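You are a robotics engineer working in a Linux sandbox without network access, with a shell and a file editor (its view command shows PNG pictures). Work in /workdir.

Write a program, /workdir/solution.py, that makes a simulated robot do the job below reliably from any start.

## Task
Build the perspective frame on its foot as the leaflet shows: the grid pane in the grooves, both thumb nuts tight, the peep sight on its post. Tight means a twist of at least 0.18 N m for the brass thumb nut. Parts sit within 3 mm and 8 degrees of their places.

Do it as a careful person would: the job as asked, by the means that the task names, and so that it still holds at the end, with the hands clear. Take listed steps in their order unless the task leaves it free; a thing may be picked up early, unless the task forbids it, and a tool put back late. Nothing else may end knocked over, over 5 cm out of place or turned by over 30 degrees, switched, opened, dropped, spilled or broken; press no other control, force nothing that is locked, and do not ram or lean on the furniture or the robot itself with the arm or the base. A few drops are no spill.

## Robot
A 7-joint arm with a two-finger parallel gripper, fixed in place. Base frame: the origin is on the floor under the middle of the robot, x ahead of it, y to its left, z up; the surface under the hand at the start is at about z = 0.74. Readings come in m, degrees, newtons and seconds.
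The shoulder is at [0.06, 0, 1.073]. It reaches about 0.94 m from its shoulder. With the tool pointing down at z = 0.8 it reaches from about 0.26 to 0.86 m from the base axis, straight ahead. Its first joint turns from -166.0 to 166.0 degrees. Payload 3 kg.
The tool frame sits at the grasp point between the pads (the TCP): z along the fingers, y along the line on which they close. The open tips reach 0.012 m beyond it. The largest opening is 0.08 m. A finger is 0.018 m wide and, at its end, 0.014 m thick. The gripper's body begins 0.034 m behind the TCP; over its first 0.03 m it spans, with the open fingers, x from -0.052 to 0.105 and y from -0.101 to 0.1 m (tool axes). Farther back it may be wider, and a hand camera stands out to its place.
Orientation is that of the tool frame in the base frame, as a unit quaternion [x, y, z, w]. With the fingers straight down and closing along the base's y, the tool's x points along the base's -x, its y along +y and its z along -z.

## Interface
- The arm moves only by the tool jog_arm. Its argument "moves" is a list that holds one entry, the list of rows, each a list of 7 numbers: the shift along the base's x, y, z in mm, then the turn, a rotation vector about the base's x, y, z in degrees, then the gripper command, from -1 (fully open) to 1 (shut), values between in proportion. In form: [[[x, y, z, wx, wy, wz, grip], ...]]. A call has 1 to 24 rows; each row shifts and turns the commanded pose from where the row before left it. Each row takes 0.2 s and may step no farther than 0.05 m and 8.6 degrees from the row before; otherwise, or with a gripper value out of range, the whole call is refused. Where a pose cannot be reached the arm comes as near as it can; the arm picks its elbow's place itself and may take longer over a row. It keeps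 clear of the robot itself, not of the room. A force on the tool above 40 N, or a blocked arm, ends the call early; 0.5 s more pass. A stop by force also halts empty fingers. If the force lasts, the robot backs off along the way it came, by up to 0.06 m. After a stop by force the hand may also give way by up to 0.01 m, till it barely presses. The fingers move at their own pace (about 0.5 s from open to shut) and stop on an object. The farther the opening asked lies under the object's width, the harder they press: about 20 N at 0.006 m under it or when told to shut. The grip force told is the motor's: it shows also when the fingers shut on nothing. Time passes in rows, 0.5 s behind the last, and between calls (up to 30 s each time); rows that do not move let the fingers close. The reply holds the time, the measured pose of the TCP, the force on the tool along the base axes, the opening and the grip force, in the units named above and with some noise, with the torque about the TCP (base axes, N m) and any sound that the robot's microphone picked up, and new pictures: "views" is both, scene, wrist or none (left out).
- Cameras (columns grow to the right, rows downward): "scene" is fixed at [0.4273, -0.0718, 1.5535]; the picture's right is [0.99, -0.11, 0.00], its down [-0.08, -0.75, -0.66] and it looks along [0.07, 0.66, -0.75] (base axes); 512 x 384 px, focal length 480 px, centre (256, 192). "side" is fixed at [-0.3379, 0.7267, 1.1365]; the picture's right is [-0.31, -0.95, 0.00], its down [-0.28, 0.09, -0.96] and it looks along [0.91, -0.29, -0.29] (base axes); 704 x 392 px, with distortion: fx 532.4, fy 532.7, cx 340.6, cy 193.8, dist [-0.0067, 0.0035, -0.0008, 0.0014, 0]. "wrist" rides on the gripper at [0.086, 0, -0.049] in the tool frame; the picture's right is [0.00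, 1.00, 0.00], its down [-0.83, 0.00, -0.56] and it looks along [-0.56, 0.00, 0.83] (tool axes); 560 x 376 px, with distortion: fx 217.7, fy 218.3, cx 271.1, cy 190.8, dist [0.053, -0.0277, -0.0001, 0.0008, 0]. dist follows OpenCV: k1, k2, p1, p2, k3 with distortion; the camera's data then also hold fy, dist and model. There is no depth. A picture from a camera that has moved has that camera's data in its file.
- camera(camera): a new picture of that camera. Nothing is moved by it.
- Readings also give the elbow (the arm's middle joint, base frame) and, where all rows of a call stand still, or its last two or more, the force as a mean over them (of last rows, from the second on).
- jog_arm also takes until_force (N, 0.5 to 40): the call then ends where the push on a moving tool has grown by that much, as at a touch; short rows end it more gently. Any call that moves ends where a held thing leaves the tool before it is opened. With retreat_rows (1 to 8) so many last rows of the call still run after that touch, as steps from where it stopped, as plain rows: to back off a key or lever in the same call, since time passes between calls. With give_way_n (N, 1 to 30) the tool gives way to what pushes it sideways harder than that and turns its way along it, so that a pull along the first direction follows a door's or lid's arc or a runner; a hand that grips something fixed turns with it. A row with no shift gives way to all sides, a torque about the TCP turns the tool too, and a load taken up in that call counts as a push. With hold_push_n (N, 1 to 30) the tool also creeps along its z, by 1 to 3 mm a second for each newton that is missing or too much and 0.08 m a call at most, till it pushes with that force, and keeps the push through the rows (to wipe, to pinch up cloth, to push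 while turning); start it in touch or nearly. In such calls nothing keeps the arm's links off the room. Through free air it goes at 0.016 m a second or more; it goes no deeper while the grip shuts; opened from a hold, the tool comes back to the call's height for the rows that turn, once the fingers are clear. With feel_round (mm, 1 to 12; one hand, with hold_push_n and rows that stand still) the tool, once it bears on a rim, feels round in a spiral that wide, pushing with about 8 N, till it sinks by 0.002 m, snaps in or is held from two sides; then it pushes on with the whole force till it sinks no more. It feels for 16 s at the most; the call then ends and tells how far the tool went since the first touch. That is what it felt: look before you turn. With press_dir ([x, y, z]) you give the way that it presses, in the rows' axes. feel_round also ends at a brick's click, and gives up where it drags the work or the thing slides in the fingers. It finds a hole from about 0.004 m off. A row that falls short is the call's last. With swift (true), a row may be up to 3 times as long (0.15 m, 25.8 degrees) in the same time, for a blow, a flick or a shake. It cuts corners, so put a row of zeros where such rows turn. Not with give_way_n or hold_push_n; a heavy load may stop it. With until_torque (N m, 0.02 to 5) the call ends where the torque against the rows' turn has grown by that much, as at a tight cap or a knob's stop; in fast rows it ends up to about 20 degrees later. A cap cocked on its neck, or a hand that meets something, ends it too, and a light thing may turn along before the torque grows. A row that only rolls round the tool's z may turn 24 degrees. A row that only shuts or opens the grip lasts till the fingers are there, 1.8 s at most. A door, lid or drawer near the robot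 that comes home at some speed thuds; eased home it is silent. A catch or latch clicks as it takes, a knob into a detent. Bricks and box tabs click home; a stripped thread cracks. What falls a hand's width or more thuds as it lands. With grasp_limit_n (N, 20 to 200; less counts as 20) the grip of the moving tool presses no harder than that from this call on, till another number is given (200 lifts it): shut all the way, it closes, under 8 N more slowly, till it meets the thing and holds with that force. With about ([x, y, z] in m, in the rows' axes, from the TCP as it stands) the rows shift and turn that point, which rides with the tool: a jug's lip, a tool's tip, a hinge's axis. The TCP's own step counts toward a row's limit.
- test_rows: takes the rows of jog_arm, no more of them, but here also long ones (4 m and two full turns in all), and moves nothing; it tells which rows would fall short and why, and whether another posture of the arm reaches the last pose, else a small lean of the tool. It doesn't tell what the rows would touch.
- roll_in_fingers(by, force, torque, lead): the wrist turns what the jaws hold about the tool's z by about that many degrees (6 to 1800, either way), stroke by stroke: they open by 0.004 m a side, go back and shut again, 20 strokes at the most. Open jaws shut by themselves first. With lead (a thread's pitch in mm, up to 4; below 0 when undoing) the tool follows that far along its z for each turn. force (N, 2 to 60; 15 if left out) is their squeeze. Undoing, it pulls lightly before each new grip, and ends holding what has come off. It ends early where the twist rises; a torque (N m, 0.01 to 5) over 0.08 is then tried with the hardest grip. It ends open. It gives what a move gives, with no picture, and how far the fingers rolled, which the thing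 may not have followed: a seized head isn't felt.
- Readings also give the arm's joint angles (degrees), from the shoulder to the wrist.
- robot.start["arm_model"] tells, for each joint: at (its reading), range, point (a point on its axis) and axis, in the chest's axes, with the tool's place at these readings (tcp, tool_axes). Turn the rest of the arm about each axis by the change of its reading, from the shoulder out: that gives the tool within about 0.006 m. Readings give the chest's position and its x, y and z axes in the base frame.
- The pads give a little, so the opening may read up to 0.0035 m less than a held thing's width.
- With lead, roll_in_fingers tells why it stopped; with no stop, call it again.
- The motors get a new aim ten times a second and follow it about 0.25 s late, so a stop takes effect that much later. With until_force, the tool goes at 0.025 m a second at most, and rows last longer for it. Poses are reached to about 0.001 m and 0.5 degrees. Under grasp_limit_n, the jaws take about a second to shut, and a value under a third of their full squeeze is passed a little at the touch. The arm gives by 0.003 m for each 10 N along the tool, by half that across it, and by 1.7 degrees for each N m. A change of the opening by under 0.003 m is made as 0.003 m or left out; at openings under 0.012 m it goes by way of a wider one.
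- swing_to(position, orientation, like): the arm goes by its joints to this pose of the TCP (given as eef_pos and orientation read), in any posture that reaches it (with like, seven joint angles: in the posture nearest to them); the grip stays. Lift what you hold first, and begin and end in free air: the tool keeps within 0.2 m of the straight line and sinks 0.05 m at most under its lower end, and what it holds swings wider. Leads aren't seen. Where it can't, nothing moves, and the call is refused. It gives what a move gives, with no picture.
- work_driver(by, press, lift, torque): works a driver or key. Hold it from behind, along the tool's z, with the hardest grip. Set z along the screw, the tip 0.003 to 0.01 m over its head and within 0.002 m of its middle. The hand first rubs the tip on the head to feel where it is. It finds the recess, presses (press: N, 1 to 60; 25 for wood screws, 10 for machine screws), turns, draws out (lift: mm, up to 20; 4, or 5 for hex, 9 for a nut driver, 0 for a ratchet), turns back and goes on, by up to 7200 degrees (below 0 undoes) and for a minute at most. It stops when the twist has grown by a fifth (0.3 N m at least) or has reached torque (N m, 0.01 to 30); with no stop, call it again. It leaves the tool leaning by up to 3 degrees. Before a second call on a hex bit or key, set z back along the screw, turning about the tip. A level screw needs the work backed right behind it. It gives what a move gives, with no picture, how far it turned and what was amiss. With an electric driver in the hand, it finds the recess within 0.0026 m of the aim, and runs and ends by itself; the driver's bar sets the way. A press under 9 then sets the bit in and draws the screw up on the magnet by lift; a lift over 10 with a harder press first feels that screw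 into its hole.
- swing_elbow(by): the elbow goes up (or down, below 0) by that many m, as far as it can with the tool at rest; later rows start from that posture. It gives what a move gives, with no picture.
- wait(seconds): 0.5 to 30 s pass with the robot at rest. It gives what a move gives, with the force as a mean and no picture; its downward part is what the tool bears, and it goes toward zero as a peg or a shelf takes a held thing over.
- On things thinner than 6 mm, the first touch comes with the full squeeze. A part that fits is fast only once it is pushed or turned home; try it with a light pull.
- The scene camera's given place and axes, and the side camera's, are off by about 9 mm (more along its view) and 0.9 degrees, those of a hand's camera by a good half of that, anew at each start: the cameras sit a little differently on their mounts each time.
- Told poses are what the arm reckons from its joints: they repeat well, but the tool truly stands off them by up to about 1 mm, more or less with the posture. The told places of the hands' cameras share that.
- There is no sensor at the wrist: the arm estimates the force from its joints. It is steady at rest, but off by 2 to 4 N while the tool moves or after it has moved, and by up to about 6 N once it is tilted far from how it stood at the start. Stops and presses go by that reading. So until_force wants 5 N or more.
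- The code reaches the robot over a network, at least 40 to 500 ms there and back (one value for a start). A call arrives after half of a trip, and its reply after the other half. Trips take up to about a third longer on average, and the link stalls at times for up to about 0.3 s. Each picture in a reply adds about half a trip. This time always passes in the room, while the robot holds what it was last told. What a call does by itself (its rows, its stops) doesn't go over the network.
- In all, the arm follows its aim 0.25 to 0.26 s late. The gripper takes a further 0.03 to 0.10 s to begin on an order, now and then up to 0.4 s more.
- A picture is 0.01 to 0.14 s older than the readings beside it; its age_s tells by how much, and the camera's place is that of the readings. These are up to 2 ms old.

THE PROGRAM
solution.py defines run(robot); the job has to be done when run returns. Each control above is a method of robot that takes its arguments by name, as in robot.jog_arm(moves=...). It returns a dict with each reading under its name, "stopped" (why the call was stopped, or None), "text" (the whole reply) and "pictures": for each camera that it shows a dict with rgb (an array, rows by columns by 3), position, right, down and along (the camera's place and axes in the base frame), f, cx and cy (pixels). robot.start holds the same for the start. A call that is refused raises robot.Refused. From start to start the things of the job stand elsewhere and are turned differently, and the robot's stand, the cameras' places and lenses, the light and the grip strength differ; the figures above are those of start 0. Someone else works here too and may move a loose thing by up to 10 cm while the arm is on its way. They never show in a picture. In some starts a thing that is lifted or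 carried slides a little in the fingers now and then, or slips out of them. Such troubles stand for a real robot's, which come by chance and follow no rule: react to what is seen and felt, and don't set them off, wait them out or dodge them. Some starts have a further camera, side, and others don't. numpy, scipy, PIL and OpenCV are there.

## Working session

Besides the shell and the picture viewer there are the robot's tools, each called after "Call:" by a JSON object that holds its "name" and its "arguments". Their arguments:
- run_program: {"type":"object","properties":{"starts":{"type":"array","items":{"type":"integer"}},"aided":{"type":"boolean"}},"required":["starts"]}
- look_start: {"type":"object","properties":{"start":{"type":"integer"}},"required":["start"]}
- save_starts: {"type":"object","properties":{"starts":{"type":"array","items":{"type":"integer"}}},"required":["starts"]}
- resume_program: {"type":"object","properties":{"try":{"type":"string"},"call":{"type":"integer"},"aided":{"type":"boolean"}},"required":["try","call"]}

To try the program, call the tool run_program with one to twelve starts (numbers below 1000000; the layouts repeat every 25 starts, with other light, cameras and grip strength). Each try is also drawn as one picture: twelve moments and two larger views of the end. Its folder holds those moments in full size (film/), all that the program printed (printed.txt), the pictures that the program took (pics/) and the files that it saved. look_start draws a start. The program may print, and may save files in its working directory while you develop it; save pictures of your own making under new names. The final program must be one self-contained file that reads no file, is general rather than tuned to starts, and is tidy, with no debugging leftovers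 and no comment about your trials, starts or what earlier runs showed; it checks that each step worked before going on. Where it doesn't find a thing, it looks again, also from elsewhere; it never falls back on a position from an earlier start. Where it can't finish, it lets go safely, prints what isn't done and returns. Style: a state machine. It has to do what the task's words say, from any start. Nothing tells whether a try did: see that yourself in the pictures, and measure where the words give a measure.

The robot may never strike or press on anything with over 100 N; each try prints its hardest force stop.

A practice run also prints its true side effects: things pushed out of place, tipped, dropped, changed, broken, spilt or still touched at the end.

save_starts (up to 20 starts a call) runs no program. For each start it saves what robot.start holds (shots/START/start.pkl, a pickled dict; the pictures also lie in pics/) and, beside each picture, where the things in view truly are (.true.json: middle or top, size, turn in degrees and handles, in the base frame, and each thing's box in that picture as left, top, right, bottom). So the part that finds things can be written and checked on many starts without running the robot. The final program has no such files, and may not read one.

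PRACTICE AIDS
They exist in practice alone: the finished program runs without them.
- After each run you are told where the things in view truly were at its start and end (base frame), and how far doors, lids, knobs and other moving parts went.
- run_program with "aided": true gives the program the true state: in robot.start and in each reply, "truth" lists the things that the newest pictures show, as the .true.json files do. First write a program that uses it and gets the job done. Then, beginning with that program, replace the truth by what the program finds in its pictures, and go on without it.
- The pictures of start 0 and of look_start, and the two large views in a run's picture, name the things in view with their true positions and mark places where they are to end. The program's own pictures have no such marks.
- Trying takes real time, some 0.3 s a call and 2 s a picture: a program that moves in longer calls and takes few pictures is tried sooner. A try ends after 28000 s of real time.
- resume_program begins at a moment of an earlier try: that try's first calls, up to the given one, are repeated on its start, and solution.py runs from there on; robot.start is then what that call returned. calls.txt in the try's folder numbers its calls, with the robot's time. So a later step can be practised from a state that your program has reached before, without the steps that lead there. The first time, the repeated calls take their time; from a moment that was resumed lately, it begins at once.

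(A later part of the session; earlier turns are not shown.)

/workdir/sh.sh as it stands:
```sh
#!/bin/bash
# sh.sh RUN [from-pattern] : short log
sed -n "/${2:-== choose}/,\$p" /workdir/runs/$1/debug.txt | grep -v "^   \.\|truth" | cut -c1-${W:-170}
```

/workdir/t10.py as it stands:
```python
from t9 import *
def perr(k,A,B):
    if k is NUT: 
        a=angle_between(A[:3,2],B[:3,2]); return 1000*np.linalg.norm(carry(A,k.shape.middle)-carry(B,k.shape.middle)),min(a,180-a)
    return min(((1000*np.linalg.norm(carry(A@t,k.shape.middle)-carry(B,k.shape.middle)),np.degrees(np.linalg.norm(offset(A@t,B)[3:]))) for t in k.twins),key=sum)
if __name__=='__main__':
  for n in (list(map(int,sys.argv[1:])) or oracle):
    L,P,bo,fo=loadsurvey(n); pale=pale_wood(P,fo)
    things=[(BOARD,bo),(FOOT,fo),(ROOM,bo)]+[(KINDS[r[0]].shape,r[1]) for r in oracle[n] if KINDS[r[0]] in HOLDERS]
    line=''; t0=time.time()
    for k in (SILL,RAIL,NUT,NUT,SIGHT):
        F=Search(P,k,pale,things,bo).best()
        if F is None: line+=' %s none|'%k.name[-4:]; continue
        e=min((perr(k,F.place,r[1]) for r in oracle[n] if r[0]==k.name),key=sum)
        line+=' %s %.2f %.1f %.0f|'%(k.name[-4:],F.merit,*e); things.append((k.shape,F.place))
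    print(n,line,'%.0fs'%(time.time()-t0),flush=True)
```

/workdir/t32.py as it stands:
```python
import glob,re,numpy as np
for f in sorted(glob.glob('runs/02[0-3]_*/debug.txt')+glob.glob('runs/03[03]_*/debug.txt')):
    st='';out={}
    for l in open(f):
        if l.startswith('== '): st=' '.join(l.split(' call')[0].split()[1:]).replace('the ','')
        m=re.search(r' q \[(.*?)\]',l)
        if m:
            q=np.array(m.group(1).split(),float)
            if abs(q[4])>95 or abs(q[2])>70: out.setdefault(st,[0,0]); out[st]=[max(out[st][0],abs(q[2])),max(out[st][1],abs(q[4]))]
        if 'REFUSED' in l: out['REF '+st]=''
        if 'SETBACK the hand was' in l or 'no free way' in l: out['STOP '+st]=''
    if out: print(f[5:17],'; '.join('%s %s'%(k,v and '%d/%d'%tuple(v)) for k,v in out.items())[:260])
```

```bash
cd /workdir; W=200 ./sh.sh 033_start305 "== pick the left thumb" | head -60; echo; W=200 ./sh.sh 033_start314 "== pick the left thumb" | head -90
```

```text
== pick the left thumb nut call 193 real 1362
  picking 11.6 (360.4,-110.5,22.1) z[-0.81  0.04 -0.58] x-176 grasp [ 0. -0. 22.] 0.0273 0.045 
  refit 0.52 0.49 [0.08 0.03 0.02 | 0.04 -0.12 -0.06] [-0.01 0.84 1.12 | 0.05 0.24 -0.07]
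  opening 27.0
== examine the left thumb nut call 201 real 1372
  hold 0.05 [0.00 0.14 -0.00 | -0.01 0.01 -0.00] slid 0.62 [-0.73 0.21 -1.22 | -0.47 -3.77 0.02] SLID
== carry the left thumb nut call 202 real 1374
  seating 0 0.037 (-90.4,58.5,191.3) z[-0.06 -0.02 -1.  ] x-167
  hold 0.81 [0.02 0.06 -0.01 | -0.06 -0.03 0.00] slid 0.80 [0.20 0.06 -0.12 | -0.15 0.03 0.02] 
  foot 0.92 140 [0.38 0.19 -0.06 | 0.00 -0.01 -0.04]
== insert the left thumb nut call 205 real 1386
  over     [-0.16 0.01 -0.00 | 0.08 0.12 -0.11] h 13.0 (5.0) lean 0.2 t 687 F [-1.3  0.4 -0.8] 
== tighten the left thumb nut call 206 real 1388
  lowered  [-0.18 0.13 -0.00 | 0.08 0.12 -0.11] h 6.6 (-1.4) lean 0.2 t 689 F [-3.   0.4 -0.2]  the force on the tool changed by
  rolled ['fingers rolled: 480.0', 'strokes: 4'] off [1.3 0.8 5.4] op 42.3
  rolled ['fingers rolled: 480.0', 'strokes: 4'] off [ 0.8 -0.9  3.8] op 42.0
  rolled ['fingers rolled: 480.0', 'strokes: 4'] off [ 0.9 -0.3  3.4] op 41.0
  rolled ['fingers rolled: 480.0', 'strokes: 4'] off [0.4 0.2 1.2] op 41.0
  rolled ['fingers rolled: 300.0', 'strokes: 5', 'stopped: the twist at the wrist rose to the torque asked for'] off [ 0.5 -0.1  1.7] op 40.8
  rolled ['fingers rolled: 200.0', 'strokes: 4'] off [-0.   0.1  2.3] op 41.0
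  rolled ['fingers rolled: 212.0', 'strokes: 6', 'stopped: the twist at the wrist rose to the torque asked for'] off [2.7 1.6 2.3] op 42.8
  rolled ['fingers rolled: 200.0', 'strokes: 4'] off [-1.2  1.1  1.7] op 41.0
  rolled ['fingers rolled: 351.0', 'strokes: 7', 'stopped: the twist at the wrist rose to the torque asked for'] off [-0.   0.9  2.2] op 42.8
  rolled ['fingers rolled: 118.0', 'strokes: 4', 'stopped: the twist at the wrist rose to the torque asked for'] off [-1.   1.8  1.2] op 42.5
== inspect the left thumb nut call 235 real 1788
  foot 0.13 45 [-0.87 0.10 0.09 | 0.00 0.02 -0.02]
  inspect 0.23 68 [-0.16 -1.31 0.50 | -0.06 -0.52 1.10]
== find the left thumb nut call 236 real 1790
  guess thumb nut ('0.75 0.75', '(-91.5,60.1,177.3) z[-0.    0.01  1.  ] x-103')
== choose the left thumb nut call 243 real 1803
== pick the left thumb nut call 243 real 1803
  picking 2.9 (-91.5,60.1,180.3) z[ 0.   -0.01 -1.  ] x-38 grasp [ 0.  0. 10.] 0.0273 0.045 on course
  refit 0.76 0.88 [0.12 -0.21 -0.01 | -0.32 0.61 0.47] [0.18 -0.11 -0.06 | 0.00 -0.00 0.15]
  opening 30.0
== tighten the left thumb nut call 249 real 1815
  lowered  [-3.67 -0.43 -0.03 | 0.03 0.70 1.46] h 0.1 (-7.9) lean 0.2 t 1098 F [-0.4  0.8 -2.5]  the force on the tool changed by
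  rolled ['fingers rolled: 77.0', 'strokes: 2', 'stopped: the twist at the wrist rose to the torque asked for'] off [0.4 2.  1.4] op 46.2
  rolled ['fingers rolled: 0.0', 'strokes: 2', 'stopped: the twist at the wrist rose to the torque asked for'] off [1.1 0.6 1.8] op 40.8
LATE

== pick the left thumb nut call 190 real 1324
  picking 29.3 (333.9,-110.0,28.6) z[-0.  0. -1.] x41 grasp [-0.  0. 16.] 0.0273 0.045 
  refit 0.53 0.05 [0.04 -0.03 0.20 | 0.00 0.00 0.13] [0.14 -0.19 0.02 | 0.00 0.00 0.01]
== find the left thumb nut call 194 real 1336
  guess thumb nut ('0.00 0.00', '(-90.3,59.2,177.1) z[-0. -0.  1.] x-0')
  search thumb nut ('0.75', '(258.4,-56.0,19.5) z[ 0. -0.  1.] x152')
== choose the left thumb nut call 201 real 1358
== pick the left thumb nut call 201 real 1358
  picking 29.3 (258.4,-56.0,28.5) z[-0.  0. -1.] x-80 grasp [-0.  0. 16.] 0.0273 0.045 
  refit 0.73 0.79 [0.02 0.02 0.02 | 0.01 0.00 -0.61] [0.07 0.06 -0.01 | 0.00 0.00 0.00]
  opening 26.9
SETBACK the thumb nut slipped out of the fingers 
== recover the left thumb nut call 209 real 1378
== review the left thumb nut call 210 real 1379
  guess post ('0.76 0.76', '(200.1,-0.1,51.0) z[ 0. -0.  1.] x1')
  guess peep sight ('0.78 0.78', '(298.3,4.0,34.4) z[-0.01 -0.    1.  ] x-79')
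  guess thumb nut None
  search thumb nut ('0.88', '(258.0,-53.7,19.2) z[ 0. -0.  1.] x33')
== choose the left thumb nut call 229 real 1413
== find the left thumb nut call 229 real 1413
  guess thumb nut ('0.71 0.71', '(257.7,-54.2,19.6) z[ 0. -0.  1.] x33')
== choose the left thumb nut call 235 real 1426
== pick the left thumb nut call 235 real 1426
  picking 29.3 (257.7,-54.2,28.6) z[-0.  0. -1.] x7 grasp [-0.  0. 16.] 0.0273 0.045 
  refit 0.72 0.77 [-0.08 -0.02 0.15 | -0.20 0.01 -0.25] [-0.19 0.04 0.00 | -0.00 0.00 -0.09]
  opening 27.2
== examine the left thumb nut call 242 real 1441
  hold 0.88 [-0.00 0.10 -0.04 | -0.05 0.06 0.00] slid 0.88 [0.18 0.10 -0.18 | -0.17 0.21 0.03] 
== carry the left thumb nut call 243 real 1442
  seating 9.0 0.037 (-90.5,57.2,185.8) z[ 0.    0.13 -0.99] x25
  hold 0.87 [0.01 0.14 -0.01 | -0.06 0.17 0.00] slid 0.88 [0.34 0.13 -0.25 | -0.23 0.51 0.04] 
  foot 0.94 132 [-0.07 -0.49 0.35 | -0.02 -0.00 0.16]
== insert the left thumb nut call 247 real 1454
  over     [0.09 0.49 -0.04 | 0.41 -0.06 -0.15] h 13.3 (5.3) lean 7.7 t 771 F [-2.3 -1.2 -0.6] 
== tighten the left thumb nut call 248 real 1455
  lowered  [0.00 -0.24 0.03 | -0.09 0.20 -0.26] h 7.8 (-0.2) lean 7.5 t 773 F [-2.8  2.9 -2.5]  the force on the tool changed by
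  rolled ['fingers rolled: 390.0', 'strokes: 3', 'stopped: the grip shut on nothing'] off [-1.2 -2.3  6.9] op 0.3
SETBACK the left thumb nut does not get tight 
== recover the left thumb nut call 252 real 1488
== review the left thumb nut call 253 real 1490
  guess post ('0.76 0.76', '(200.1,-0.1,51.1) z[-0.  0.  1.] x1')
  guess peep sight ('0.80 0.80', '(298.3,3.9,34.6) z[-0.01 -0.01  1.  ] x-79')
  guess thumb nut None
  search thumb nut ('0.90', '(-49.8,4.9,43.7) z[ 0. -0.  1.] x177')
== choose the left thumb nut call 272 real 1527
== find the left thumb nut call 272 real 1527
  guess thumb nut ('0.75 0.75', '(-50.5,4.5,43.7) z[ 0.01 -0.    1.  ] x177')
== choose the left thumb nut call 281 real 1542
== pick the left thumb nut call 281 real 1542
  picking 40.8 (-53.4,-0.9,54.4) z[ 0.12  0.23 -0.97] x-119 grasp [ 2.69  5.58 17.66] 0.0273 0.045 
  refit 0.79 0.89 [-0.07 0.02 0.03 | 0.16 0.57 -0.40] [0.01 -0.04 -0.02 | 0.00 -0.00 -0.03]
  opening 26.9
== examine the left thumb nut call 289 real 1556
  hold 0.79 [0.02 0.15 0.01 | 0.03 -0.10 -0.00] slid 0.80 [0.43 0.10 -0.28 | 0.10 -0.13 -0.02] 
== carry the left thumb nut call 290 real 1558
== park the left thumb nut call 290 real 1558
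  parking True (-196.8,-101.7,31.9) z[-0.07  0.04 -1.  ] x-30 (-200.0,-100.0,19.0) z[-0. -0.  1.] x-120
== find the left thumb nut call 296 real 1571
  guess thumb nut ('0.69 0.69', '(-198.2,-100.4,19.6) z[ 0. -0.  1.] x-119')
== choose the left thumb nut call 303 real 1581
== pick the left thumb nut call 303 real 1581
  picking 29.1 (-198.2,-100.4,28.6) z[-0.  0. -1.] x-16 grasp [ 0.  0. 16.] 0.0273 0.045 
  refit 0.72 0.76 [0.06 0.03 0.05 | 0.13 -0.05 0.37] [0.11 -0.06 -0.03 | 0.00 0.00 -0.04]
  opening 26.2
== examine the left thumb nut call 310 real 1596
  hold 0.85 [-0.02 0.06 -0.12 | 0.07 0.07 -0.00] slid 0.86 [0.37 0.06 -0.42 | 0.19 0.40 -0.04] 
== carry the left thumb nut call 311 real 1598
  seating 9.0 0.036 (-90.9,57.0,186.3) z[ 0.    0.13 -0.99] x-25
  hold 0.86 [-0.01 0.12 -0.11 | 0.05 0.08 -0.00] slid 0.87 [0.39 0.10 -0.43 | 0.17 0.43 -0.03] 
  foot 0.92 65 [-0.30 -0.30 -0.03 | 0.01 -0.00 0.06]
== insert the left thumb nut call 315 real 1607
  over     [0.58 0.35 -0.04 | 0.15 -0.03 0.13] h 13.8 (5.8) lean 7.6 t 934 F [-1.3  0.4 -2.2] 
== tighten the left thumb nut call 316 real 1608
  lowered  [0.32 0.50 -0.06 | 0.03 0.05 0.13] h 7.8 (-0.2) lean 7.5 t 936 F [-2.3  2.   0.8]  the force on the tool changed by
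  rolled ['fingers rolled: 480.0', 'strokes: 5'] off [-1.3  2.1  5.2] op 40.8
  rolled ['fingers rolled: 480.0', 'strokes: 4'] off [-0.9  0.5 10.3] op 42.2
  rolled ['fingers rolled: 480.0', 'strokes: 5'] off [-1.   0.2  8.5] op 41.1
  rolled ['fingers rolled: 480.0', 'strokes: 4'] off [-1.9 -0.2  8.3] op 42.2
  rolled ['fingers rolled: 340.0', 'strokes: 5', 'stopped: the twist at the wrist rose to the torque asked for'] off [-0.3 -1.3  7.3] op 41.8
  rolled ['fingers rolled: 200.0', 'strokes: 4'] off [-1.   0.1  4.6] op 41.1
  rolled ['fingers rolled: 480.0', 'strokes: 5'] off [-2.  -0.2  5.8] op 42.8
  rolled ['fingers rolled: 480.0', 'strokes: 5'] off [-0.5  0.5  6.8] op 43.2
  rolled ['fingers rolled: 480.0', 'strokes: 5'] off [-1.3  1.1 -0. ] op 41.5
  rolled ['fingers rolled: 382.0', 'strokes: 5', 'stopped: the twist at the wrist rose to the torque asked for'] off [-1.2  1.1  1.5] op 43.2
  rolled ['fingers rolled: 2.0', 'strokes: 2', 'stopped: the twist at the wrist rose to the torque asked for'] off [-0.6  1.1 -0.2] op 41.5
LATE
```

```bash
cd /workdir; grep -n "" runs/033_start302/debug.txt | sed -n '/== pick the right thumb/,/== review/p' | cut -c1-230 | head -30; python t32.py
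```

```text
340:== pick the right thumb nut call 170 real 943
341:  picking 1.9 (267.0,48.1,28.8) z[-0. -0. -1.] x37 grasp [ 0.  0. 16.] 0.0273 0.034 
342:   .171 t404 [267.   48.4 194.3] F [-0.2  0.5  0.5] T [-0.11 -0.16 -0.09] op 27.3 0 q [  31   52    0   60    0   69 -141]  
343:   .172 t405 [267.3  47.8  73.1] F [-0.8  0.9  0.6] T [-0.05 -0.08 -0.13] op 27.3 0 q [  30   61    1   61   -2   58 -140]  
344:   .173 t406 [267.3  48.3  73.7] F [-1.1  0.8  0.2] T [-0.08 -0.08 -0.02] op 34.3 0 q [  30   61    1   61   -2   58 -140]  
345:   .174 t406 [267.4  48.3  73.7] F [-1.1  0.8  0.2] T [-0.09 -0.08 -0.02] op 34.3 0 q [  30   61    1   61   -2   58 -140]  
346:  refit 0.75 0.65 [-0.13 -0.11 0.10 | -0.08 -0.25 0.16] [-0.02 -0.09 0.03 | 0.00 0.00 0.03]
347:   .175 t407 [267.6  48.6  54.8] F [-0.2 -0.1  1.7] T [ 0.03  0.01 -0.05] op 34.3 0 q [  30   63    2   60   -2   56 -140]  
348:   .176 t409 [267.7  48.5  42.1] F [ 0.1 -0.5  2.2] T [-0.06 -0.11 -0.11] op 34.0 0 q [  30   64    2   60   -2   56 -140] stopped in row 1: the force on the tool changed by as much as was asked; the commanded pos ["stopped in
349:SETBACK the hand was stopped: stopped in row 1: the force on the tool changed by as much as was asked; the commanded pose now lies on the row's line, as far along as the tool got 
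350:== recover the right thumb nut call 176 real 953
351:   .177 t411 [267.4  48.2  72. ] F [-1.   0.1 -0.1] T [-0.12 -0.25 -0.16] op 34.3 0 q [  30   61    2   62   -2   57 -140]  
352:== review the right thumb nut call 177 real 955
388:== pick the right thumb nut call 204 real 995
389:  picking 1.9 (266.9,48.1,28.9) z[ 0. -0. -1.] x38 grasp [ 0. -0. 16.] 0.0273 0.034 
390:   .205 t464 [260.2  52.8 119.6] F [-1.  -0.1  0.6] T [-0.06 -0.14 -0.03] op 34.0 0 q [ 49  64 -31  55  25  69 103]  
391:   .206 t470 [266.4  48.5  74.5] F [ 0.6 -0.5  0.7] T [ 0.05  0.02 -0.05] op 34.0 0 q [  30   61    2   62   -2   58 -141]  
392:   .207 t472 [266.2  48.3  74.1] F [ 0.6 -0.4  0.7] T [ 0.05  0.02 -0.05] op 34.0 0 q [  30   61    2   62   -2   58 -141]  
393:  refit 0.78 0.77 [-0.12 0.08 0.12 | 0.17 -0.15 0.42] [-0.15 -0.04 0.03 | 0.00 0.00 -0.03]
394:   .208 t472 [266.9  47.9  54.7] F [ 0.1 -1.   1.7] T [ 0.11 -0.11 -0.  ] op 34.0 0 q [  30   63    2   61   -2   56 -141]  
395:   .209 t474 [266.9  47.8  29.4] F [ 0.4 -0.6  1.2] T [ 0.02  0.04 -0.02] op 34.0 0 q [  30   66    2   59   -3   55 -141]  
396:   .210 t475 [266.9  47.6  29. ] F [-0.1 -0.6  1.1] T [ 0.01 -0.01 -0.03] op 26.7 22 q [  30   66    2   59   -3   55 -141]  
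397:  opening 26.7
398:   .211 t478 [266.6  48.   74. ] F [ 0.1 -0.3 -0.4] T [-0.01  0.01 -0.15] op 26.7 22 q [  31   61    1   62   -1   58 -142]  
399:== examine the right thumb nut call 211 real 1010
400:   .212 t478 [266.7  47.9  74. ] F [ 0.1 -0.3 -0.3] T [ 0.01 -0.01 -0.15] op 26.7 22 q [  31   61    1   62   -1   58 -142]  
401:      truth brass thumb nut [266.7  47.8  64.2] yaw -74 tilt 0
402:  hold 0.78 [0.02 0.27 -0.01 | -0.05 0.05 0.00] slid 0.79 [0.33 0.26 -0.20 | -0.15 0.25 0.03] 
403:== carry the right thumb nut call 212 real 1011
404:  seating 0 0.037 (89.5,60.0,186.9) z[ 0.  0. -1.] x39
020_start202 pick peep sight 47/158; examine peep sight 47/154; REF carry peep sight ; carry peep sight 78/147; insert peep sight 73/149; press peep sight 75/150; inspect peep sight 75/144; finish peep sight 84/133
021_start200 pick peep sight 66/163; find peep sight 53/144; examine peep sight 57/158; REF carry peep sight ; carry peep sight 83/149; insert peep sight 73/150; press peep sight 76/153; inspect peep sight 76/145; finish peep sight 85/132
021_start201 REF carry grid pane 
021_start205 STOP pick sill 
021_start207 pick right thumb nut 0/100
021_start209 REF park right stile ; pick left thumb nut 49/149; find left thumb nut 52/145
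021_start211 REF carry grid pane 
021_start212 pick peep sight 2/147; examine peep sight 0/144; carry peep sight 69/147; insert peep sight 65/146; press peep sight 68/148; inspect peep sight 68/142; find peep sight 79/133
023_start217 REF carry right stile 
023_start218 REF carry grid pane 
023_start220 REF carry grid pane 
023_start221 pick peep sight 50/138; carry peep sight 58/134
023_start222 pick peep sight 79/161; carry peep sight 77/146; insert peep sight 67/147; press peep sight 70/149; inspect peep sight 70/143; finish peep sight 78/131
030_start204 REF park right stile ; STOP carry grid pane ; REF give_up grid pane 
030_start214 REF park right stile ; STOP carry grid pane ; REF give_up grid pane 
033_start300 REF carry grid pane ; pick peep sight 120/160; carry peep sight 112/158; REF carry peep sight ; STOP carry peep sight ; recover peep sight 108/150
033_start301 REF carry grid pane 
033_start302 STOP pick right thumb nut ; pick right thumb nut 1/125; examine right thumb nut 1/123; REF park right thumb nut ; park right thumb nut 8/130; recover right thumb nut 9/128; pick peep sight 52/159; REF carry peep sight ; carry peep sight 78/148; insert peep sig
033_start304 REF park right stile ; park right stile 3/100; find right stile 2/97; REF carry grid pane 
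033_start305 park head rail 50/143
033_start307 REF carry grid pane 
033_start309 pick left thumb nut 64/155; examine left thumb nut 56/150; park left thumb nut 59/146
033_start310 REF carry right stile 
033_start314 REF park right stile ; REF carry grid pane 
```

```bash
cd /workdir; grep -h REFUSED runs/033_*/debug.txt | cut -c1-250 | sort | uniq -c | sort -rn | head; sed -n '/== pick the grid pane/,/== pick the head rail/p' runs/033_start304/debug.txt | cut -c1-215 | grep -v truth | sed -n 12,75p
```

```text
     13   REFUSED it found no way there; nothing moved
  opening 8.3
   .251 t630 [189.8  89.4 160.8] F [-0.8 -0.1 -2.4] T [ 0.09 -0.11 -0.13] op 3.8 21 q [ 35  65   1  46  -6  51 -98]  
== examine the grid pane call 251 real 1121
== carry the grid pane call 251 real 1121
  seating 6.0 0.014 (49.8,59.5,148.0) z[-0.13  0.04 -0.99] x-180
  REFUSED it found no way there; nothing moved
   .252 t636 [140.6  65.3 274.9] F [-1.6  0.6 -2.9] T [ 0.07 -0.07 -0.05] op 3.8 21 q [ 41  53  -6  49   5  66 -30]  
   .253 t642 [ 83.5  16.1 386.3] F [-0.2  0.1 -1.2] T [ 0.19  0.05 -0.01] op 3.8 21 q [ 47  42 -13  51  13  81  39]  
   .254 t646 [ 48.3 -28.3 452.3] F [-0.6 -0.6 -2.3] T [ 0.21 -0.15 -0.13] op 3.8 21 q [ 51  34 -17  53  17  90  83]  
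   .255 t654 [ 49.8  51.6 272.9] F [ 0.3 -1.3 -0.5] T [ 0.21 -0.07  0.01] op 3.8 21 q [ 47  58 -13  38  19  81  82]  
   .256 t656 [ 49.7  51.6 272.6] F [ 0.3 -1.3 -0.5] T [ 0.22 -0.08  0.01] op 3.8 21 q [ 47  58 -13  38  19  81  82]  
  hold 0.62 [-0.00 0.08 0.13 | -0.01 -0.57 0.02] slid 0.62 [-0.00 0.08 0.13 | -0.01 -0.57 0.02] 
  foot 0.95 164 [-0.04 0.44 -0.21 | 0.02 -0.01 -0.05]
  scene steady 0.85 best 0.87 n223 [-0.18 0.03 -1.47 | -0.16 1.07 -0.01]
== slot the grid pane call 257 real 1155
   .258 t658 [ 50.8  52.5 262.3] F [-1.5 -0.5 -2. ] T [ 0.12 -0.32  0.05] op 3.8 21 q [ 45  61 -11  35  21  82  82]  
  over     [-2.94 -0.55 2.46 | -0.08 2.43 0.02] h 114.4 (4.4) lean 3.9 t 658 F [-1.5 -0.5 -2. ] 
   .259 t664 [ 51.4  53.6 255.8] F [-1.8 -1.1 -1.2] T [ 0.02 -0.12 -0.15] op 3.8 21 q [ 45  62 -11  34  21  82  82]  
  first    [-2.67 0.24 2.54 | -0.07 2.60 0.04] h 107.9 (-2.1) lean 3.7 t 664 F [-1.8 -1.1 -1.2] 
   .260 t665 [ 55.3  52.9 255.4] F [-2.3  0.1 -0.9] T [ 0.03 -0.24 -0.08] op 3.8 21 q [ 45  62 -11  34  21  82  82]  
  pushed   [1.29 -0.46 2.58 | -0.05 2.60 0.04] h 107.5 (-2.5) lean 3.7 t 665 F [-2.3  0.1 -0.9] 
   .261 t671 [ 51.1  53.3 253.2] F [-0.7 -1.  -1.8] T [ 0.26 -0.08 -0.09] op 3.8 21 q [ 46  61 -12  36  19  81  83]  
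  second   [1.17 -0.27 0.36 | -0.11 0.19 0.06] h 105.3 (-4.7) lean 3.6 t 671 F [-0.7 -1.  -1.8] 
   .262 t674 [ 53.6  57.3 246.9] F [ 4.5 -3.7  7.4] T [-0.31 -0.09 -0.02] op 4.2 21 q [ 46  61 -12  37  20  79  82]  
  entered  [3.49 -1.36 0.42 | -0.04 0.30 -0.03] h 99.0 (-11.0) lean 4.8 t 674 F [ 4.5 -3.7  7.4] 
   .263 t675 [ 53.5  57.2 247.1] F [ 3.7 -3.8  6. ] T [-0.33 -0.16 -0.01] op 4.2 21 q [ 46  61 -12  36  19  79  82]  
   .264 t677 [ 56.4  57.  240.9] F [ 0.9 -3.1 -0.7] T [-0.09 -0.25 -0.1 ] op 3.8 20 q [ 45  64 -12  33  19  81  83] stopped in row 4: the force on the tool changed by as much as was asked; the commanded pos ["stoppe
  lowered  [6.69 -4.39 0.28 | -1.03 0.04 -0.27] h 93.0 (-17.0) lean 4.8 t 677 F [ 0.9 -3.1 -0.7]  the force on the tool changed by
   .265 t678 [ 57.6  56.2 238.6] F [ 1.1 -2.3  0.1] T [-0.06 -0.12 -0.15] op 3.8 21 q [ 45  64 -11  34  19  81  83] stopped in row 3: the force on the tool changed by as much as was asked; the commanded pos ["stoppe
  lowered  [6.86 -5.34 0.90 | -1.21 0.68 -0.33] h 90.7 (-19.3) lean 4.7 t 678 F [ 1.1 -2.3  0.1]  the force on the tool changed by
SETBACK the grid pane does not go into its grooves 
== recover the grid pane call 265 real 1193
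   .266 t680 [ 57.8  54.4 252.4] F [-1.7  3.3 -6.7] T [-0.08  0.03 -0.13] op 3.8 21 q [44 65 -8 29 16 84 84]  ['out of reach, approached as far as the arm can: row 1 (row 1: the arm is stretched; short by 0.01 m and
== examine the grid pane call 266 real 1197
== regrip the grid pane call 266 real 1197
  standing (0.0,-128.0,12.0) z[-0. -0.  1.] x0 (-49.7,-128.0,111.1) z[ 0.13 -0.   -0.99] x-0
   .267 t681 [ 56.6  17.3 286.7] F [-1.8  8.6 -1.5] T [ 0.5  -0.17  0.26] op 4.8 21 q [ 52  44 -19  62  23  73  77]  
   .268 t686 [ -50.2 -128.   170.9] F [ 0.1  0.4 -0.6] T [0.02 0.04 0.04] op 3.8 21 q [ 51  26   3 108 -12  48 -73]  
   .269 t688 [ -49.4 -128.2  140.8] F [-1.6 -0.6 -0.4] T [ 0.07 -0.11  0.03] op 3.8 21 q [ 51  28   3 108 -12  45 -72]  
   .270 t690 [ -49.7 -128.2  121.4] F [-1.7  0.7  0.5] T [-0.15 -0.23 -0.02] op 3.8 21 q [ 51  30   3 108 -13  43 -72]  
   .271 t692 [ -49.2 -127.7  112. ] F [-0.4 -1.5  1.5] T [ 0.09 -0.01  0.15] op 3.8 21 q [ 53  32   1 108 -12  42 -72] stopped in row 7: the force on the tool changed by as much as was asked; the commanded pos ["sto
   .272 t694 [ -49.5 -128.1  111.8] F [ 0.1 -1.5  0.1] T [0.19 0.02 0.02] op 12.8 0 q [ 53  32   1 108 -12  42 -72]  
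   .273 t695 [   8.1 -128.3  111. ] F [-2.3 -0.3  0.2] T [ 0.02 -0.12  0.06] op 12.8 0 q [ 42  30   5 111  -4  39 -85]  
   .274 t696 [   8.3 -128.5  110.9] F [-2.3 -0.1  0.3] T [-0.03 -0.16  0.06] op 3.8 20 q [ 42  30   5 111  -4  39 -85]  
   .275 t698 [   8.3 -128.5  110.9] F [-2.2 -0.2  0.3] T [-0.03 -0.16  0.05] op 3.8 21 q [ 42  30   5 111  -4  39 -85]  
  along -0.50
   .276 t699 [   8.1 -128.   140.8] F [-1.1 -0.9 -2.1] T [ 0.23 -0.08  0.04] op 3.8 21 q [ 42  27   6 110  -4  42 -85]  
== carry the grid pane call 276 real 1228
  seating 6.0 0.014 (8.7,59.9,147.6) z[-0.    0.04 -1.  ] x-0
   .277 t700 [   8.3 -128.3  170.8] F [-1.6 -0.6 -2.4] T [ 0.06 -0.15 -0.  ] op 3.8 21 q [ 41  24   6 110  -4  46 -86]  
   .278 t702 [  9.5  22.8 301.9] F [-1.6 -0.5 -1.2] T [ 0.06 -0.24 -0.07] op 3.8 22 q [ 44  44   4  58  -3  73 -87]  
   .279 t705 [  8.6  52.4 271.9] F [-1.8 -1.  -0.1] T [ 0.2  -0.24  0.01] op 3.8 20 q [ 45  58   4  39  -4  79 -87]  
   .280 t706 [  8.7  52.5 272.1] F [-1.9 -0.6 -0.3] T [ 0.2  -0.21  0.03] op 3.8 21 q [ 45  58   4  39  -4  79 -87]  
  hold 0.56 [0.13 -0.02 0.22 | -0.34 -0.01 0.01] slid 0.56 [0.13 -0.02 0.22 | -0.34 -0.01 0.01] 
  foot 0.96 210 [-0.62 0.17 -0.06 | 0.01 0.00 0.15]
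  scene steady 0.83 best 0.85 n189 [-0.53 -0.06 -2.59 | 0.29 -0.07 -0.01]
== slot the grid pane call 281 real 1241
   .282 t709 [  9.5  53.9 264.5] F [-1.3 -0.6 -1.6] T [ 0.01 -0.11  0.05] op 3.8 21 q [ 44  60   5  37  -2  80 -88]  
  over     [-2.59 0.10 0.65 | -0.08 2.46 -0.13] h 116.8 (6.8) lean 3.7 t 709 F [-1.3 -0.6 -1.6] 
   .283 t715 [  9.8  53.5 256.1] F [-1.1 -0.4 -1. ] T [ 0.07 -0.11  0.08] op 3.8 21 q [ 44  60   6  38  -2  79 -88]  
  first    [-2.72 -0.93 0.73 | -0.15 2.69 -0.03] h 108.4 (-1.6) lean 3.4 t 715 F [-1.1 -0.4 -1. ] 
   .284 t716 [ 12.6  54.7 257.5] F [-4.  -0.7 -0.9] T [ 0.13 -0.19 -0.04] op 3.8 21 q [ 44  61   6  36  -2  80 -88]  
  pushed   [0.03 0.52 0.66 | -0.09 2.74 -0.03] h 109.8 (-0.2) lean 3.4 t 716 F [-4.  -0.7 -0.9] 
   .285 t722 [  9.2  54.  253.5] F [-1.6 -0.6 -0.8] T [ 0.05 -0.05  0.05] op 3.8 21 q [ 45  59   4  39  -4  78 -87]  
```

```bash
cd /workdir; grep -H "slipped out\|turned in" runs/*/debug.txt | sed 's/runs.//; s/.debug.txt:SETBACK the//; s/ of the fingers//' | awk '{k=$1; $1=""; a[k]=a[k] ";" $0} END {for (k in a) print k, a[k]}' | sort | cut -c1-200; echo; ls -d runs/0[23]*/ | wc -l; grep -H "^  entered\|^  second" runs/02[1-9]*/debug.txt runs/03*/debug.txt | grep entered | cut -c6-150 | sed 's/.debug.txt://'
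```

```text
018_start58 ; grid pane slipped out
018_start61 ; sill slipped out; head rail slipped out
018_start71 ; grid pane slipped out
021_start200 ; head rail slipped out
021_start203 ; grid pane slipped out
021_start207 ; thumb nut slipped out
021_start208 ; sill slipped out; sill slipped out; stile slipped out; stile slipped out
021_start209 ; sill slipped out
023_start217 ; grid pane turned in the fingers
028_start204 ; sill slipped out
033_start300 ; peep sight slipped out
033_start302 ; sill slipped out; thumb nut slipped out; thumb nut slipped out
033_start303 ; stile slipped out
033_start304 ; sill slipped out; stile slipped out; stile slipped out
033_start308 ; sill slipped out; stile slipped out
033_start314 ; thumb nut slipped out

48
021_start200  entered  [-0.20 -0.14 -0.15 | -0.02 0.15 -0.11] h 96.1 (-13.9) t 237 F [ 0.2  0.4 -0.7] 
021_start201  entered  [-0.17 -0.59 0.15 | -0.18 0.15 0.02] h 96.1 (-13.9) t 255 F [0.5 1.6 0.8] 
021_start207  entered  [0.44 0.36 -0.26 | -0.04 -0.30 -0.30] h 96.2 (-13.8) t 264 F [-0.9  1.6 -1.2] 
021_start208  entered  [-1.06 0.13 -0.28 | -0.02 0.32 0.01] h 96.2 (-13.8) t 734 F [-3.2  0.8 -1.1] 
021_start209  entered  [0.45 0.57 -0.17 | 0.15 -0.20 -0.14] h 96.0 (-14.0) t 412 F [ 0.7  0.6 -1.5] 
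021_start210  entered  [0.02 0.01 0.09 | 0.04 -0.08 -0.07] h 96.3 (-13.7) t 228 F [ 1.7 -0.6  1.5] 
021_start211  entered  [0.35 -0.45 -0.08 | 0.03 -0.08 -0.11] h 95.7 (-14.3) t 239 F [-0.6  0.  -0.4] 
021_start212  entered  [4.24 5.73 0.24 | 1.24 -0.25 0.02] h 122.6 (12.6) t 291 F [-0.4  1.6  1.9] 
021_start212  entered  [-0.24 -0.12 0.04 | 0.05 0.17 -0.07] h 95.8 (-14.2) t 330 F [-2.6  2.  -1.7] 
021_start213  entered  [-0.05 -0.62 0.12 | -0.13 -0.12 -0.09] h 96.1 (-13.9) t 241 F [-0.6 -1.6 -0.5] 
021_start215  entered  [0.12 0.12 -0.20 | 0.15 0.22 -0.02] h 96.0 (-14.0) t 229 F [-0.6 -1.1  2.3] 
022_start216  entered  [-0.14 -0.21 0.00 | -0.13 0.00 0.13] h 95.9 (-14.1) t 269 F [ 0.8 -0.4  0.7] 
023_start217  entered  [0.52 0.31 -0.02 | 0.07 -0.20 0.00] h 96.1 (-13.9) t 291 F [ 1.4 -0.   1.3] 
023_start218  entered  [-0.09 -0.28 -0.08 | -0.09 -0.10 0.09] h 95.7 (-14.3) t 336 F [-2.3  0.4  0.1] 
023_start219  entered  [-1.38 0.22 0.30 | 0.03 -0.30 -0.23] h 110.0 (0.0) t 295 F [-2.8 -1.6 -0.2] 
023_start219  entered  [-0.17 -0.49 0.03 | 0.12 0.26 -0.05] h 96.4 (-13.6) t 336 F [-2.2 -0.6 -0.3] 
023_start220  entered  [1.91 0.18 0.11 | 0.12 0.11 0.16] h 109.6 (-0.4) t 232 F [ 0.5 -0.8  0.9] 
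023_start220  entered  [0.48 -0.29 -0.04 | -0.08 -0.27 -0.10] h 96.0 (-14.0) t 274 F [-0.4 -0.8  0.4] 
023_start221  entered  [0.83 0.41 -0.05 | 0.15 -0.05 -0.14] h 95.8 (-14.2) t 388 F [0.2 0.5 1.6] 
023_start222  entered  [-0.30 0.04 -0.09 | 0.03 0.09 0.03] h 96.1 (-13.9) t 222 F [-0.5  0.5  1.1] 
023_start223  entered  [-0.14 -0.11 0.03 | 0.18 -0.03 -0.11] h 95.8 (-14.2) t 230 F [ 1.8 -0.6 -0.9] 
023_start224  entered  [-1.47 3.82 -0.07 | 0.87 0.09 -0.12] h 122.9 (12.9) t 299 F [-1.9 -0.8 -0.4] 
023_start224  entered  [-0.23 0.41 0.02 | -0.02 0.13 0.14] h 96.1 (-13.9) t 339 F [-2.2 -0.8 -0.7] 
028_start204  entered  [0.90 -0.54 0.67 | 0.09 0.17 -0.25] h 104.6 (-5.4) t 364 F [-0.6  0.2 -0.2]  the force on the tool changed by
028_start204  entered  [0.49 -2.92 0.48 | -0.63 0.00 0.13] h 100.4 (-9.6) t 404 F [ 0.1 -1.  -0.4]  the force on the tool changed by
028_start204  entered  [0.10 -3.02 0.50 | -0.62 0.19 0.10] h 99.6 (-10.4) t 440 F [ 0.1 -2.1 -0. ]  the force on the tool changed by
028_start204  entered  [0.42 -2.55 0.48 | -0.32 -0.08 0.15] h 100.3 (-9.7) t 479 F [ 1.1 -2.8 -0.1]  the force on the tool changed by
028_start204  entered  [0.95 -2.76 0.48 | -0.33 -0.07 0.12] h 99.4 (-10.6) t 515 F [-0.2 -1.2 -0.8]  the force on the tool changed by
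028_start204  entered  [0.51 -3.08 0.52 | -0.39 -0.02 0.14] h 99.9 (-10.1) t 554 F [-0.6 -0.6  1.5]  the force on the tool changed by
028_start204  entered  [-0.53 -3.18 0.80 | -0.78 0.37 0.24] h 101.7 (-8.3) t 595 F [-0.4 -0.2  0.3]  the force on the tool changed by
028_start204  entered  [0.84 0.93 0.65 | -0.02 0.18 0.01] h 107.6 (-2.4) t 633 F [ 0.1 -0.4  2.6]  the force on the tool changed by
028_start204  entered  [0.88 -2.80 0.73 | -0.50 -0.01 0.06] h 101.2 (-8.8) t 674 F [ 0.4 -0.1  1.6]  the force on the tool changed by
028_start204  entered  [2.30 2.71 0.60 | 0.36 0.58 0.11] h 108.4 (-1.6) t 712 F [0.8 0.1 5.7]  the force on the tool changed by
028_start214  entered  [0.90 -2.93 0.28 | -0.64 -0.14 -0.05] h 98.0 (-12.0) t 488 F [-0.4 -2.5 -2. ]  the force on the tool changed by
031_start214  entered  [0.25 -3.20 -0.16 | -0.70 -0.32 0.08] h 94.8 (-15.2) lean 4.7 t 296 F [ 0.1 -5.2 -0. ] 
033_start300  entered  [-0.63 0.24 0.09 | -0.23 0.08 -0.03] h 95.1 (-14.9) lean 0.1 t 242 F [ 0.6  2.3 -1.1] 
033_start301  entered  [-0.22 -0.01 0.19 | -0.05 0.19 0.06] h 94.8 (-15.2) lean 0.2 t 244 F [-1.1 -0.1  1.3] 
033_start302  entered  [0.02 0.48 0.06 | 0.02 0.06 0.02] h 94.7 (-15.3) lean 0.0 t 346 F [-0.4 -0.1  1.1] 
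033_start303  entered  [-0.92 0.19 -0.30 | 0.21 0.34 -0.11] h 95.4 (-14.6) lean 0.1 t 312 F [0.3 1.1 0. ] 
033_start304  entered  [3.49 -1.36 0.42 | -0.04 0.30 -0.03] h 99.0 (-11.0) lean 4.8 t 674 F [ 4.5 -3.7  7.4] 
033_start304  entered  [0.08 -2.79 0.16 | -0.44 0.04 0.45] h 95.2 (-14.8) lean 4.4 t 725 F [-2.1 -4.1  0.5] 
033_start305  entered  [-0.06 0.40 0.11 | 0.26 -0.12 0.08] h 95.3 (-14.7) lean 0.2 t 299 F [ 0.1 -0.5 -2.2] 
033_start306  entered  [-0.06 0.20 0.14 | -0.00 -0.15 0.16] h 95.2 (-14.8) lean 0.1 t 252 F [ 0.8 -1.1 -0.5] 
033_start307  entered  [0.35 0.06 0.03 | 0.27 0.03 0.19] h 94.8 (-15.2) lean 0.0 t 282 F [ 0.2  2.9 -2.1] 
033_start308  entered  [0.18 0.39 0.12 | 0.09 -0.14 0.00] h 95.2 (-14.8) lean 0.1 t 488 F [-0.4 -2.4 -0.3] 
033_start309  entered  [0.63 0.37 -0.03 | 0.10 -0.03 0.06] h 94.9 (-15.1) lean 0.0 t 264 F [-0.5 -1.9 -0.1] 
033_start310  entered  [0.25 0.41 0.11 | 0.15 -0.10 -0.07] h 94.9 (-15.1) lean 0.1 t 282 F [-1.1 -2.3  0.7] 
033_start314  entered  [0.66 -3.39 -0.12 | -0.55 -0.32 -0.12] h 95.2 (-14.8) lean 4.5 t 319 F [-1.7 -3.4  1.9] 
```

```bash
cd /workdir; for r in 018_start58 018_start71 021_start203; do echo "#### $r"; ls runs/$r; grep -B9 -A3 "grid pane slipped" runs/$r/debug.txt | cut -c1-210; grep "truth.*pane" runs/$r/debug.txt | tail -3; done
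```

```text
#### 018_start58
calls.txt
debug.txt
film
film.png
log.pkl
pics
printed.txt
snaps.pkl
solution.py
  SLID
  entered  [6.43 0.72 -0.13 | 0.47 -2.31 -0.03] h 97.8 (-12.2) t 249 F [ 1.2 -1.6 -0.3] 
   .118 t251 [  6.2  59.8 286.4] F [-0.5 -1.6 -3.6] T [ 0.02 -0.05 -0.03] op 3.7 22 q [ 41  45   4  57  -3  78 -90]  
SETBACK the grid pane does not go into its grooves
== recover the grid pane call 118
== regrip the grid pane call 118
  standing (0.0,-35.0,36.9) z[-0. -0.  1.] x0 (5.1,-34.7,134.0) z[-0.04 -0.01 -1.  ] x0
   .119 t252 [  5.8  39.9 356. ] F [-0.3 -1.8 -2.7] T [ 0.17 -0.04 -0.01] op 3.7 22 q [ 42  40   2  57  -1  84 -91]  
   .120 t255 [  5.5 -34.4 163.9] F [ 0.4  0.7 -0.9] T [-0.01  0.12  0.02] op 0.0 17 q [ 41  32   2  99   2  50 -94] the held thing left the tool; the commanded pose is now the measured one ['stopped: the held t
SETBACK the grid pane slipped out of the fingers
== recover the grid pane call 120
   .121 t257 [  5.3 -35.  194.4] F [ 0.7 -2.1 -0.9] T [ 0.08 -0.04 -0.05] op 0.0 18 q [ 40  29   2  98   1  53 -93]  
== find the grid pane call 121
      truth grid pane [ -0.7  59.3 228.2] yaw 0 tilt 0
      truth grid pane [ -0.   60.  199.2] yaw 0 tilt 0
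      truth grid pane [ -9.8 -97.   38.1] yaw 0 tilt 101
#### 018_start71
calls.txt
debug.txt
film
film.png
log.pkl
pics
printed.txt
snaps.pkl
solution.py
   .100 t199 [  67.8 -127.9  120.7] F [ 0.9 -1.5 -2.5] T [0.15 0.11 0.22] op 3.7 24 q [  40   23    4  121   22   38 -109]  
   .101 t201 [  67.8 -127.2  111.7] F [ 1.4 -2.3 -0.4] T [0.09 0.23 0.12] op 3.7 25 q [  39   24    5  121   22   37 -109] stopped in row 7: the force on the tool changed by as much as was asked; the commanded 
   .102 t202 [  67.5 -128.1  111.9] F [ 1.1 -2.4 -0.2] T [0.08 0.33 0.16] op 12.8 0 q [  39   24    5  121   22   37 -109]  
   .103 t204 [   8.2 -127.4  110.9] F [ 0.2 -0.9 -0.6] T [0.19 0.15 0.26] op 12.8 0 q [ 56  24  -3 121   3  35 -84]  
   .104 t204 [   8.2 -127.4  110.8] F [ 0.8 -0.9 -0.3] T [0.23 0.21 0.21] op 3.7 24 q [ 56  24  -3 121   3  34 -84]  
   .105 t205 [   8.2 -127.4  110.8] F [ 0.8 -0.9 -0.2] T [0.24 0.23 0.21] op 3.7 24 q [ 56  24  -3 121   3  34 -84]  
      truth grid pane [  -0.7 -127.1   66.4] yaw -180 tilt 0
  along -0.70
   .106 t206 [   8.2 -127.8  140.5] F [ 0.2 -1.1 -0.4] T [0.16 0.19 0.09] op 0.0 19 q [ 55  21  -3 121   2  38 -84] stopped in row 1: the held thing left the tool; the commanded pose is now the measured one ['s
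SETBACK the grid pane slipped out of the fingers
== recover the grid pane call 106
   .107 t208 [   8.6 -128.1  170.9] F [ 0.7 -0.1 -0.6] T [0.09 0.16 0.04] op 0.0 19 q [ 55  18  -3 121   2  42 -84]  
== find the grid pane call 107
      truth grid pane [240.5  89.9  70.5] yaw 0 tilt 0
      truth grid pane [  -0.7 -127.1   66.4] yaw -180 tilt 0
      truth grid pane [  2.2 -83.3  38.4] yaw -180 tilt 90
#### 021_start203
calls.txt
debug.txt
film
film.png
log.pkl
pics
printed.txt
snaps.pkl
solution.py
  opening 3.8
   .92 t210 [188.8  90.4 163.9] F [0.1 0.4 0.1] T [-0.05  0.13 -0.02] op 3.5 44 q [ 33  62   1  48 -16  64 -96]  
== examine the grid pane call 92
== carry the grid pane call 92
  seating 0 0.014 (-50.4,59.6,151.2) z[ 0.26  0.   -0.97] x0
   .93 t211 [183.8  70.7 283.5] F [-1.4 -0.6 -0.3] T [ 0.08 -0.07 -0.05] op 3.5 44 q [ 32  50   2  53 -16  72 -98]  
   .94 t213 [-49.9  28.9 396.4] F [0.1 0.1 2. ] T [ 0.08  0.23 -0.18] op 3.5 44 q [ 51  38   1  53 -16  90 -83]  
   .95 t214 [-49.3  35.2 372.8] F [ 0.  -0.4  2.2] T [ 0.07 -0.06 -0.11] op 0.0 34 q [ 51  40   1  55 -16  87 -82] stopped in row 1: the held thing left the tool; the commanded pose is now the measured one ['he
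   .96 t216 [-49.3  35.2 372.8] F [-0.1 -0.6  2.5] T [ 0.08 -0.02 -0.12] op 0.0 34 q [ 51  40   1  55 -16  87 -82]  
SETBACK the grid pane slipped out of the fingers
== recover the grid pane call 96
   .97 t218 [-48.8  34.7 402.5] F [ 0.6  0.1 -0.4] T [-0.06  0.01 -0.16] op 0.0 34 q [ 51  42   1  47 -16  93 -84]  
== review the grid pane call 97
      truth grid pane [239.8  89.8  69.9] yaw 0 tilt 0
      truth grid pane [-74.1 -19.3  37.9] yaw -2 tilt 90
```

```bash
cd /workdir; cat t13.py; cat ed.py; cat rv.py; nproc; ls shots | tr '\n' ' '
```

```text
from t10 import *
def desc(bo,T):
    T=inverse(bo)@T; return '(%.0f,%.0f,%.0f) z%s'%(*(T[:3,3]*1000),T[:3,2].round(2))
def chain(lk,b,p,seat,verbose=True):
    out=''
    for step in range(4):
        t0=time.time(); pl=Planner(lk,b,p,seat); DEBUG.via=None; r=pl.picking(p.place,p.kind is not PANE); G=grasps_of(p.kind)
        if r is None: return out+' NONE %.0fs'%(time.time()-t0),999
        h,w=G.poses[r[1]],G.widths[r[1]]
        out+=' [%.0f s%.1f g%s w%.0f sl%.0f roll%.0f %.0fs'%(r[0],pl.slack*1000,(h[:3,3]*1000).round(),w*1000,slant(r[2]),np.degrees(offset(p.place@h,r[2])[3]),time.time()-t0)
        pl.slack=SLACKS[-1]; s=pl.seating(h,w) if DEBUG.via is None else None
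        if s: return out+' seat lean %.1f sl%.0f]'%(s[1],slant(b.foot@seat.course(0,s[1])@s[0]@h)),r[0]
        k=pl.parking(h,w)
        if k is None: return out+' NOPARK',999
        out+=' park %s sl%.0f tip%.0f dz%.0f]'%(desc(b.board,k[1]),slant(k[2]),np.degrees(np.linalg.norm(offset(k[1],k[2]@inverse(h))[3:])),pl.relief.gaps(carry(k[2]@inverse(h),p.kind.shape.hull)).min()*1000); p.place=k[1]
    return out+' LOOP',999
if __name__=='__main__':
  for n in (list(map(int,sys.argv[1:])) or oracle):
    L,P,bo,fo=loadsurvey(n); lk=Linkage(L[0][1]); b=Bench(); b.board,b.foot=bo,fo; b.parts=[]
    for r in oracle[n]: p=Part(KINDS[r[0]]); p.place=r[1]; b.parts.append(p)
    for seat in leaflet_steps():
        ps=[p for p in b.parts if p.kind is seat.kind and not p.seat]
        if not ps: continue
        p=min(ps,key=lambda p:np.linalg.norm(p.place[:3,3]-lk.shoulder))
        o,e=chain(lk,b,p,seat)
        if e>float(os.environ.get('E',8)) or 'park' in o: print(n,seat.name[4:16],o,flush=True)
        p.place=fo@seat.place; p.seat=seat
def sub(f,a,b):
    f='/workdir/src/'+[x for x in __import__('os').listdir('/workdir/src') if x.startswith(f)][0]
    s=open(f).read(); assert s.count(a)==1,(f,s.count(a),a); open(f,'w').write(s.replace(a,b))
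def cut(f,a,b,new=''):
    """replace from a up to (not including) b"""
    f='/workdir/src/'+[x for x in __import__('os').listdir('/workdir/src') if x.startswith(f)][0]
    s=open(f).read(); assert s.count(a)==1,(f,s.count(a),a); i=s.index(a); j=s.index(b,i+1); open(f,'w').write(s[:i]+new+s[j:])
from off import *
SH={k.name:k.shape for k in (SILL,RAIL,STILE,PANE,NUT,POST,SIGHT)}; SH['foot']=FOOT
KD={k.name:k for k in (SILL,RAIL,STILE,PANE,NUT,POST,SIGHT)}
def load(run): return pickle.load(open(glob.glob('/workdir/runs/%s/log.pkl'%run)[0],'rb'))
def lp(l): return pic(l['reply'],l['mount'])
def bycall(L,c): return next(l for l in L if l['call']==c)
if __name__=='__main__':
    L=load(sys.argv[1]); sc=float(os.environ.get('S',2)); ims=[]
    for c in sys.argv[2:]:
        raw=c.endswith('r'); l=bycall(L,int(c.rstrip('r')))
        ims.append(draw(lp(l),[] if raw else [(SH[n],T) for n,T in l['fits']],sc))
    sheet(ims,'v/a.png',cols=int(os.environ.get('C',1 if sc>=2 else 2)))
START=pickle.load(open('/workdir/shots/0/start.pkl','rb'))
def bench_of(l):
    b=Bench(); b.board,b.foot=l['board'],l['foot']
    for p,(n,T,s) in zip(b.parts,l['parts']): p.place=T; p.seat=s or None
    return b
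2
0 1 10 11 12 13 14 15 16 17 18 19 2 20 21 22 23 24 25 26 27 28 29 3 30 31 32 33 34 35 36 37 38 39 4 40 41 42 43 44 5 6 7 8 9 
```

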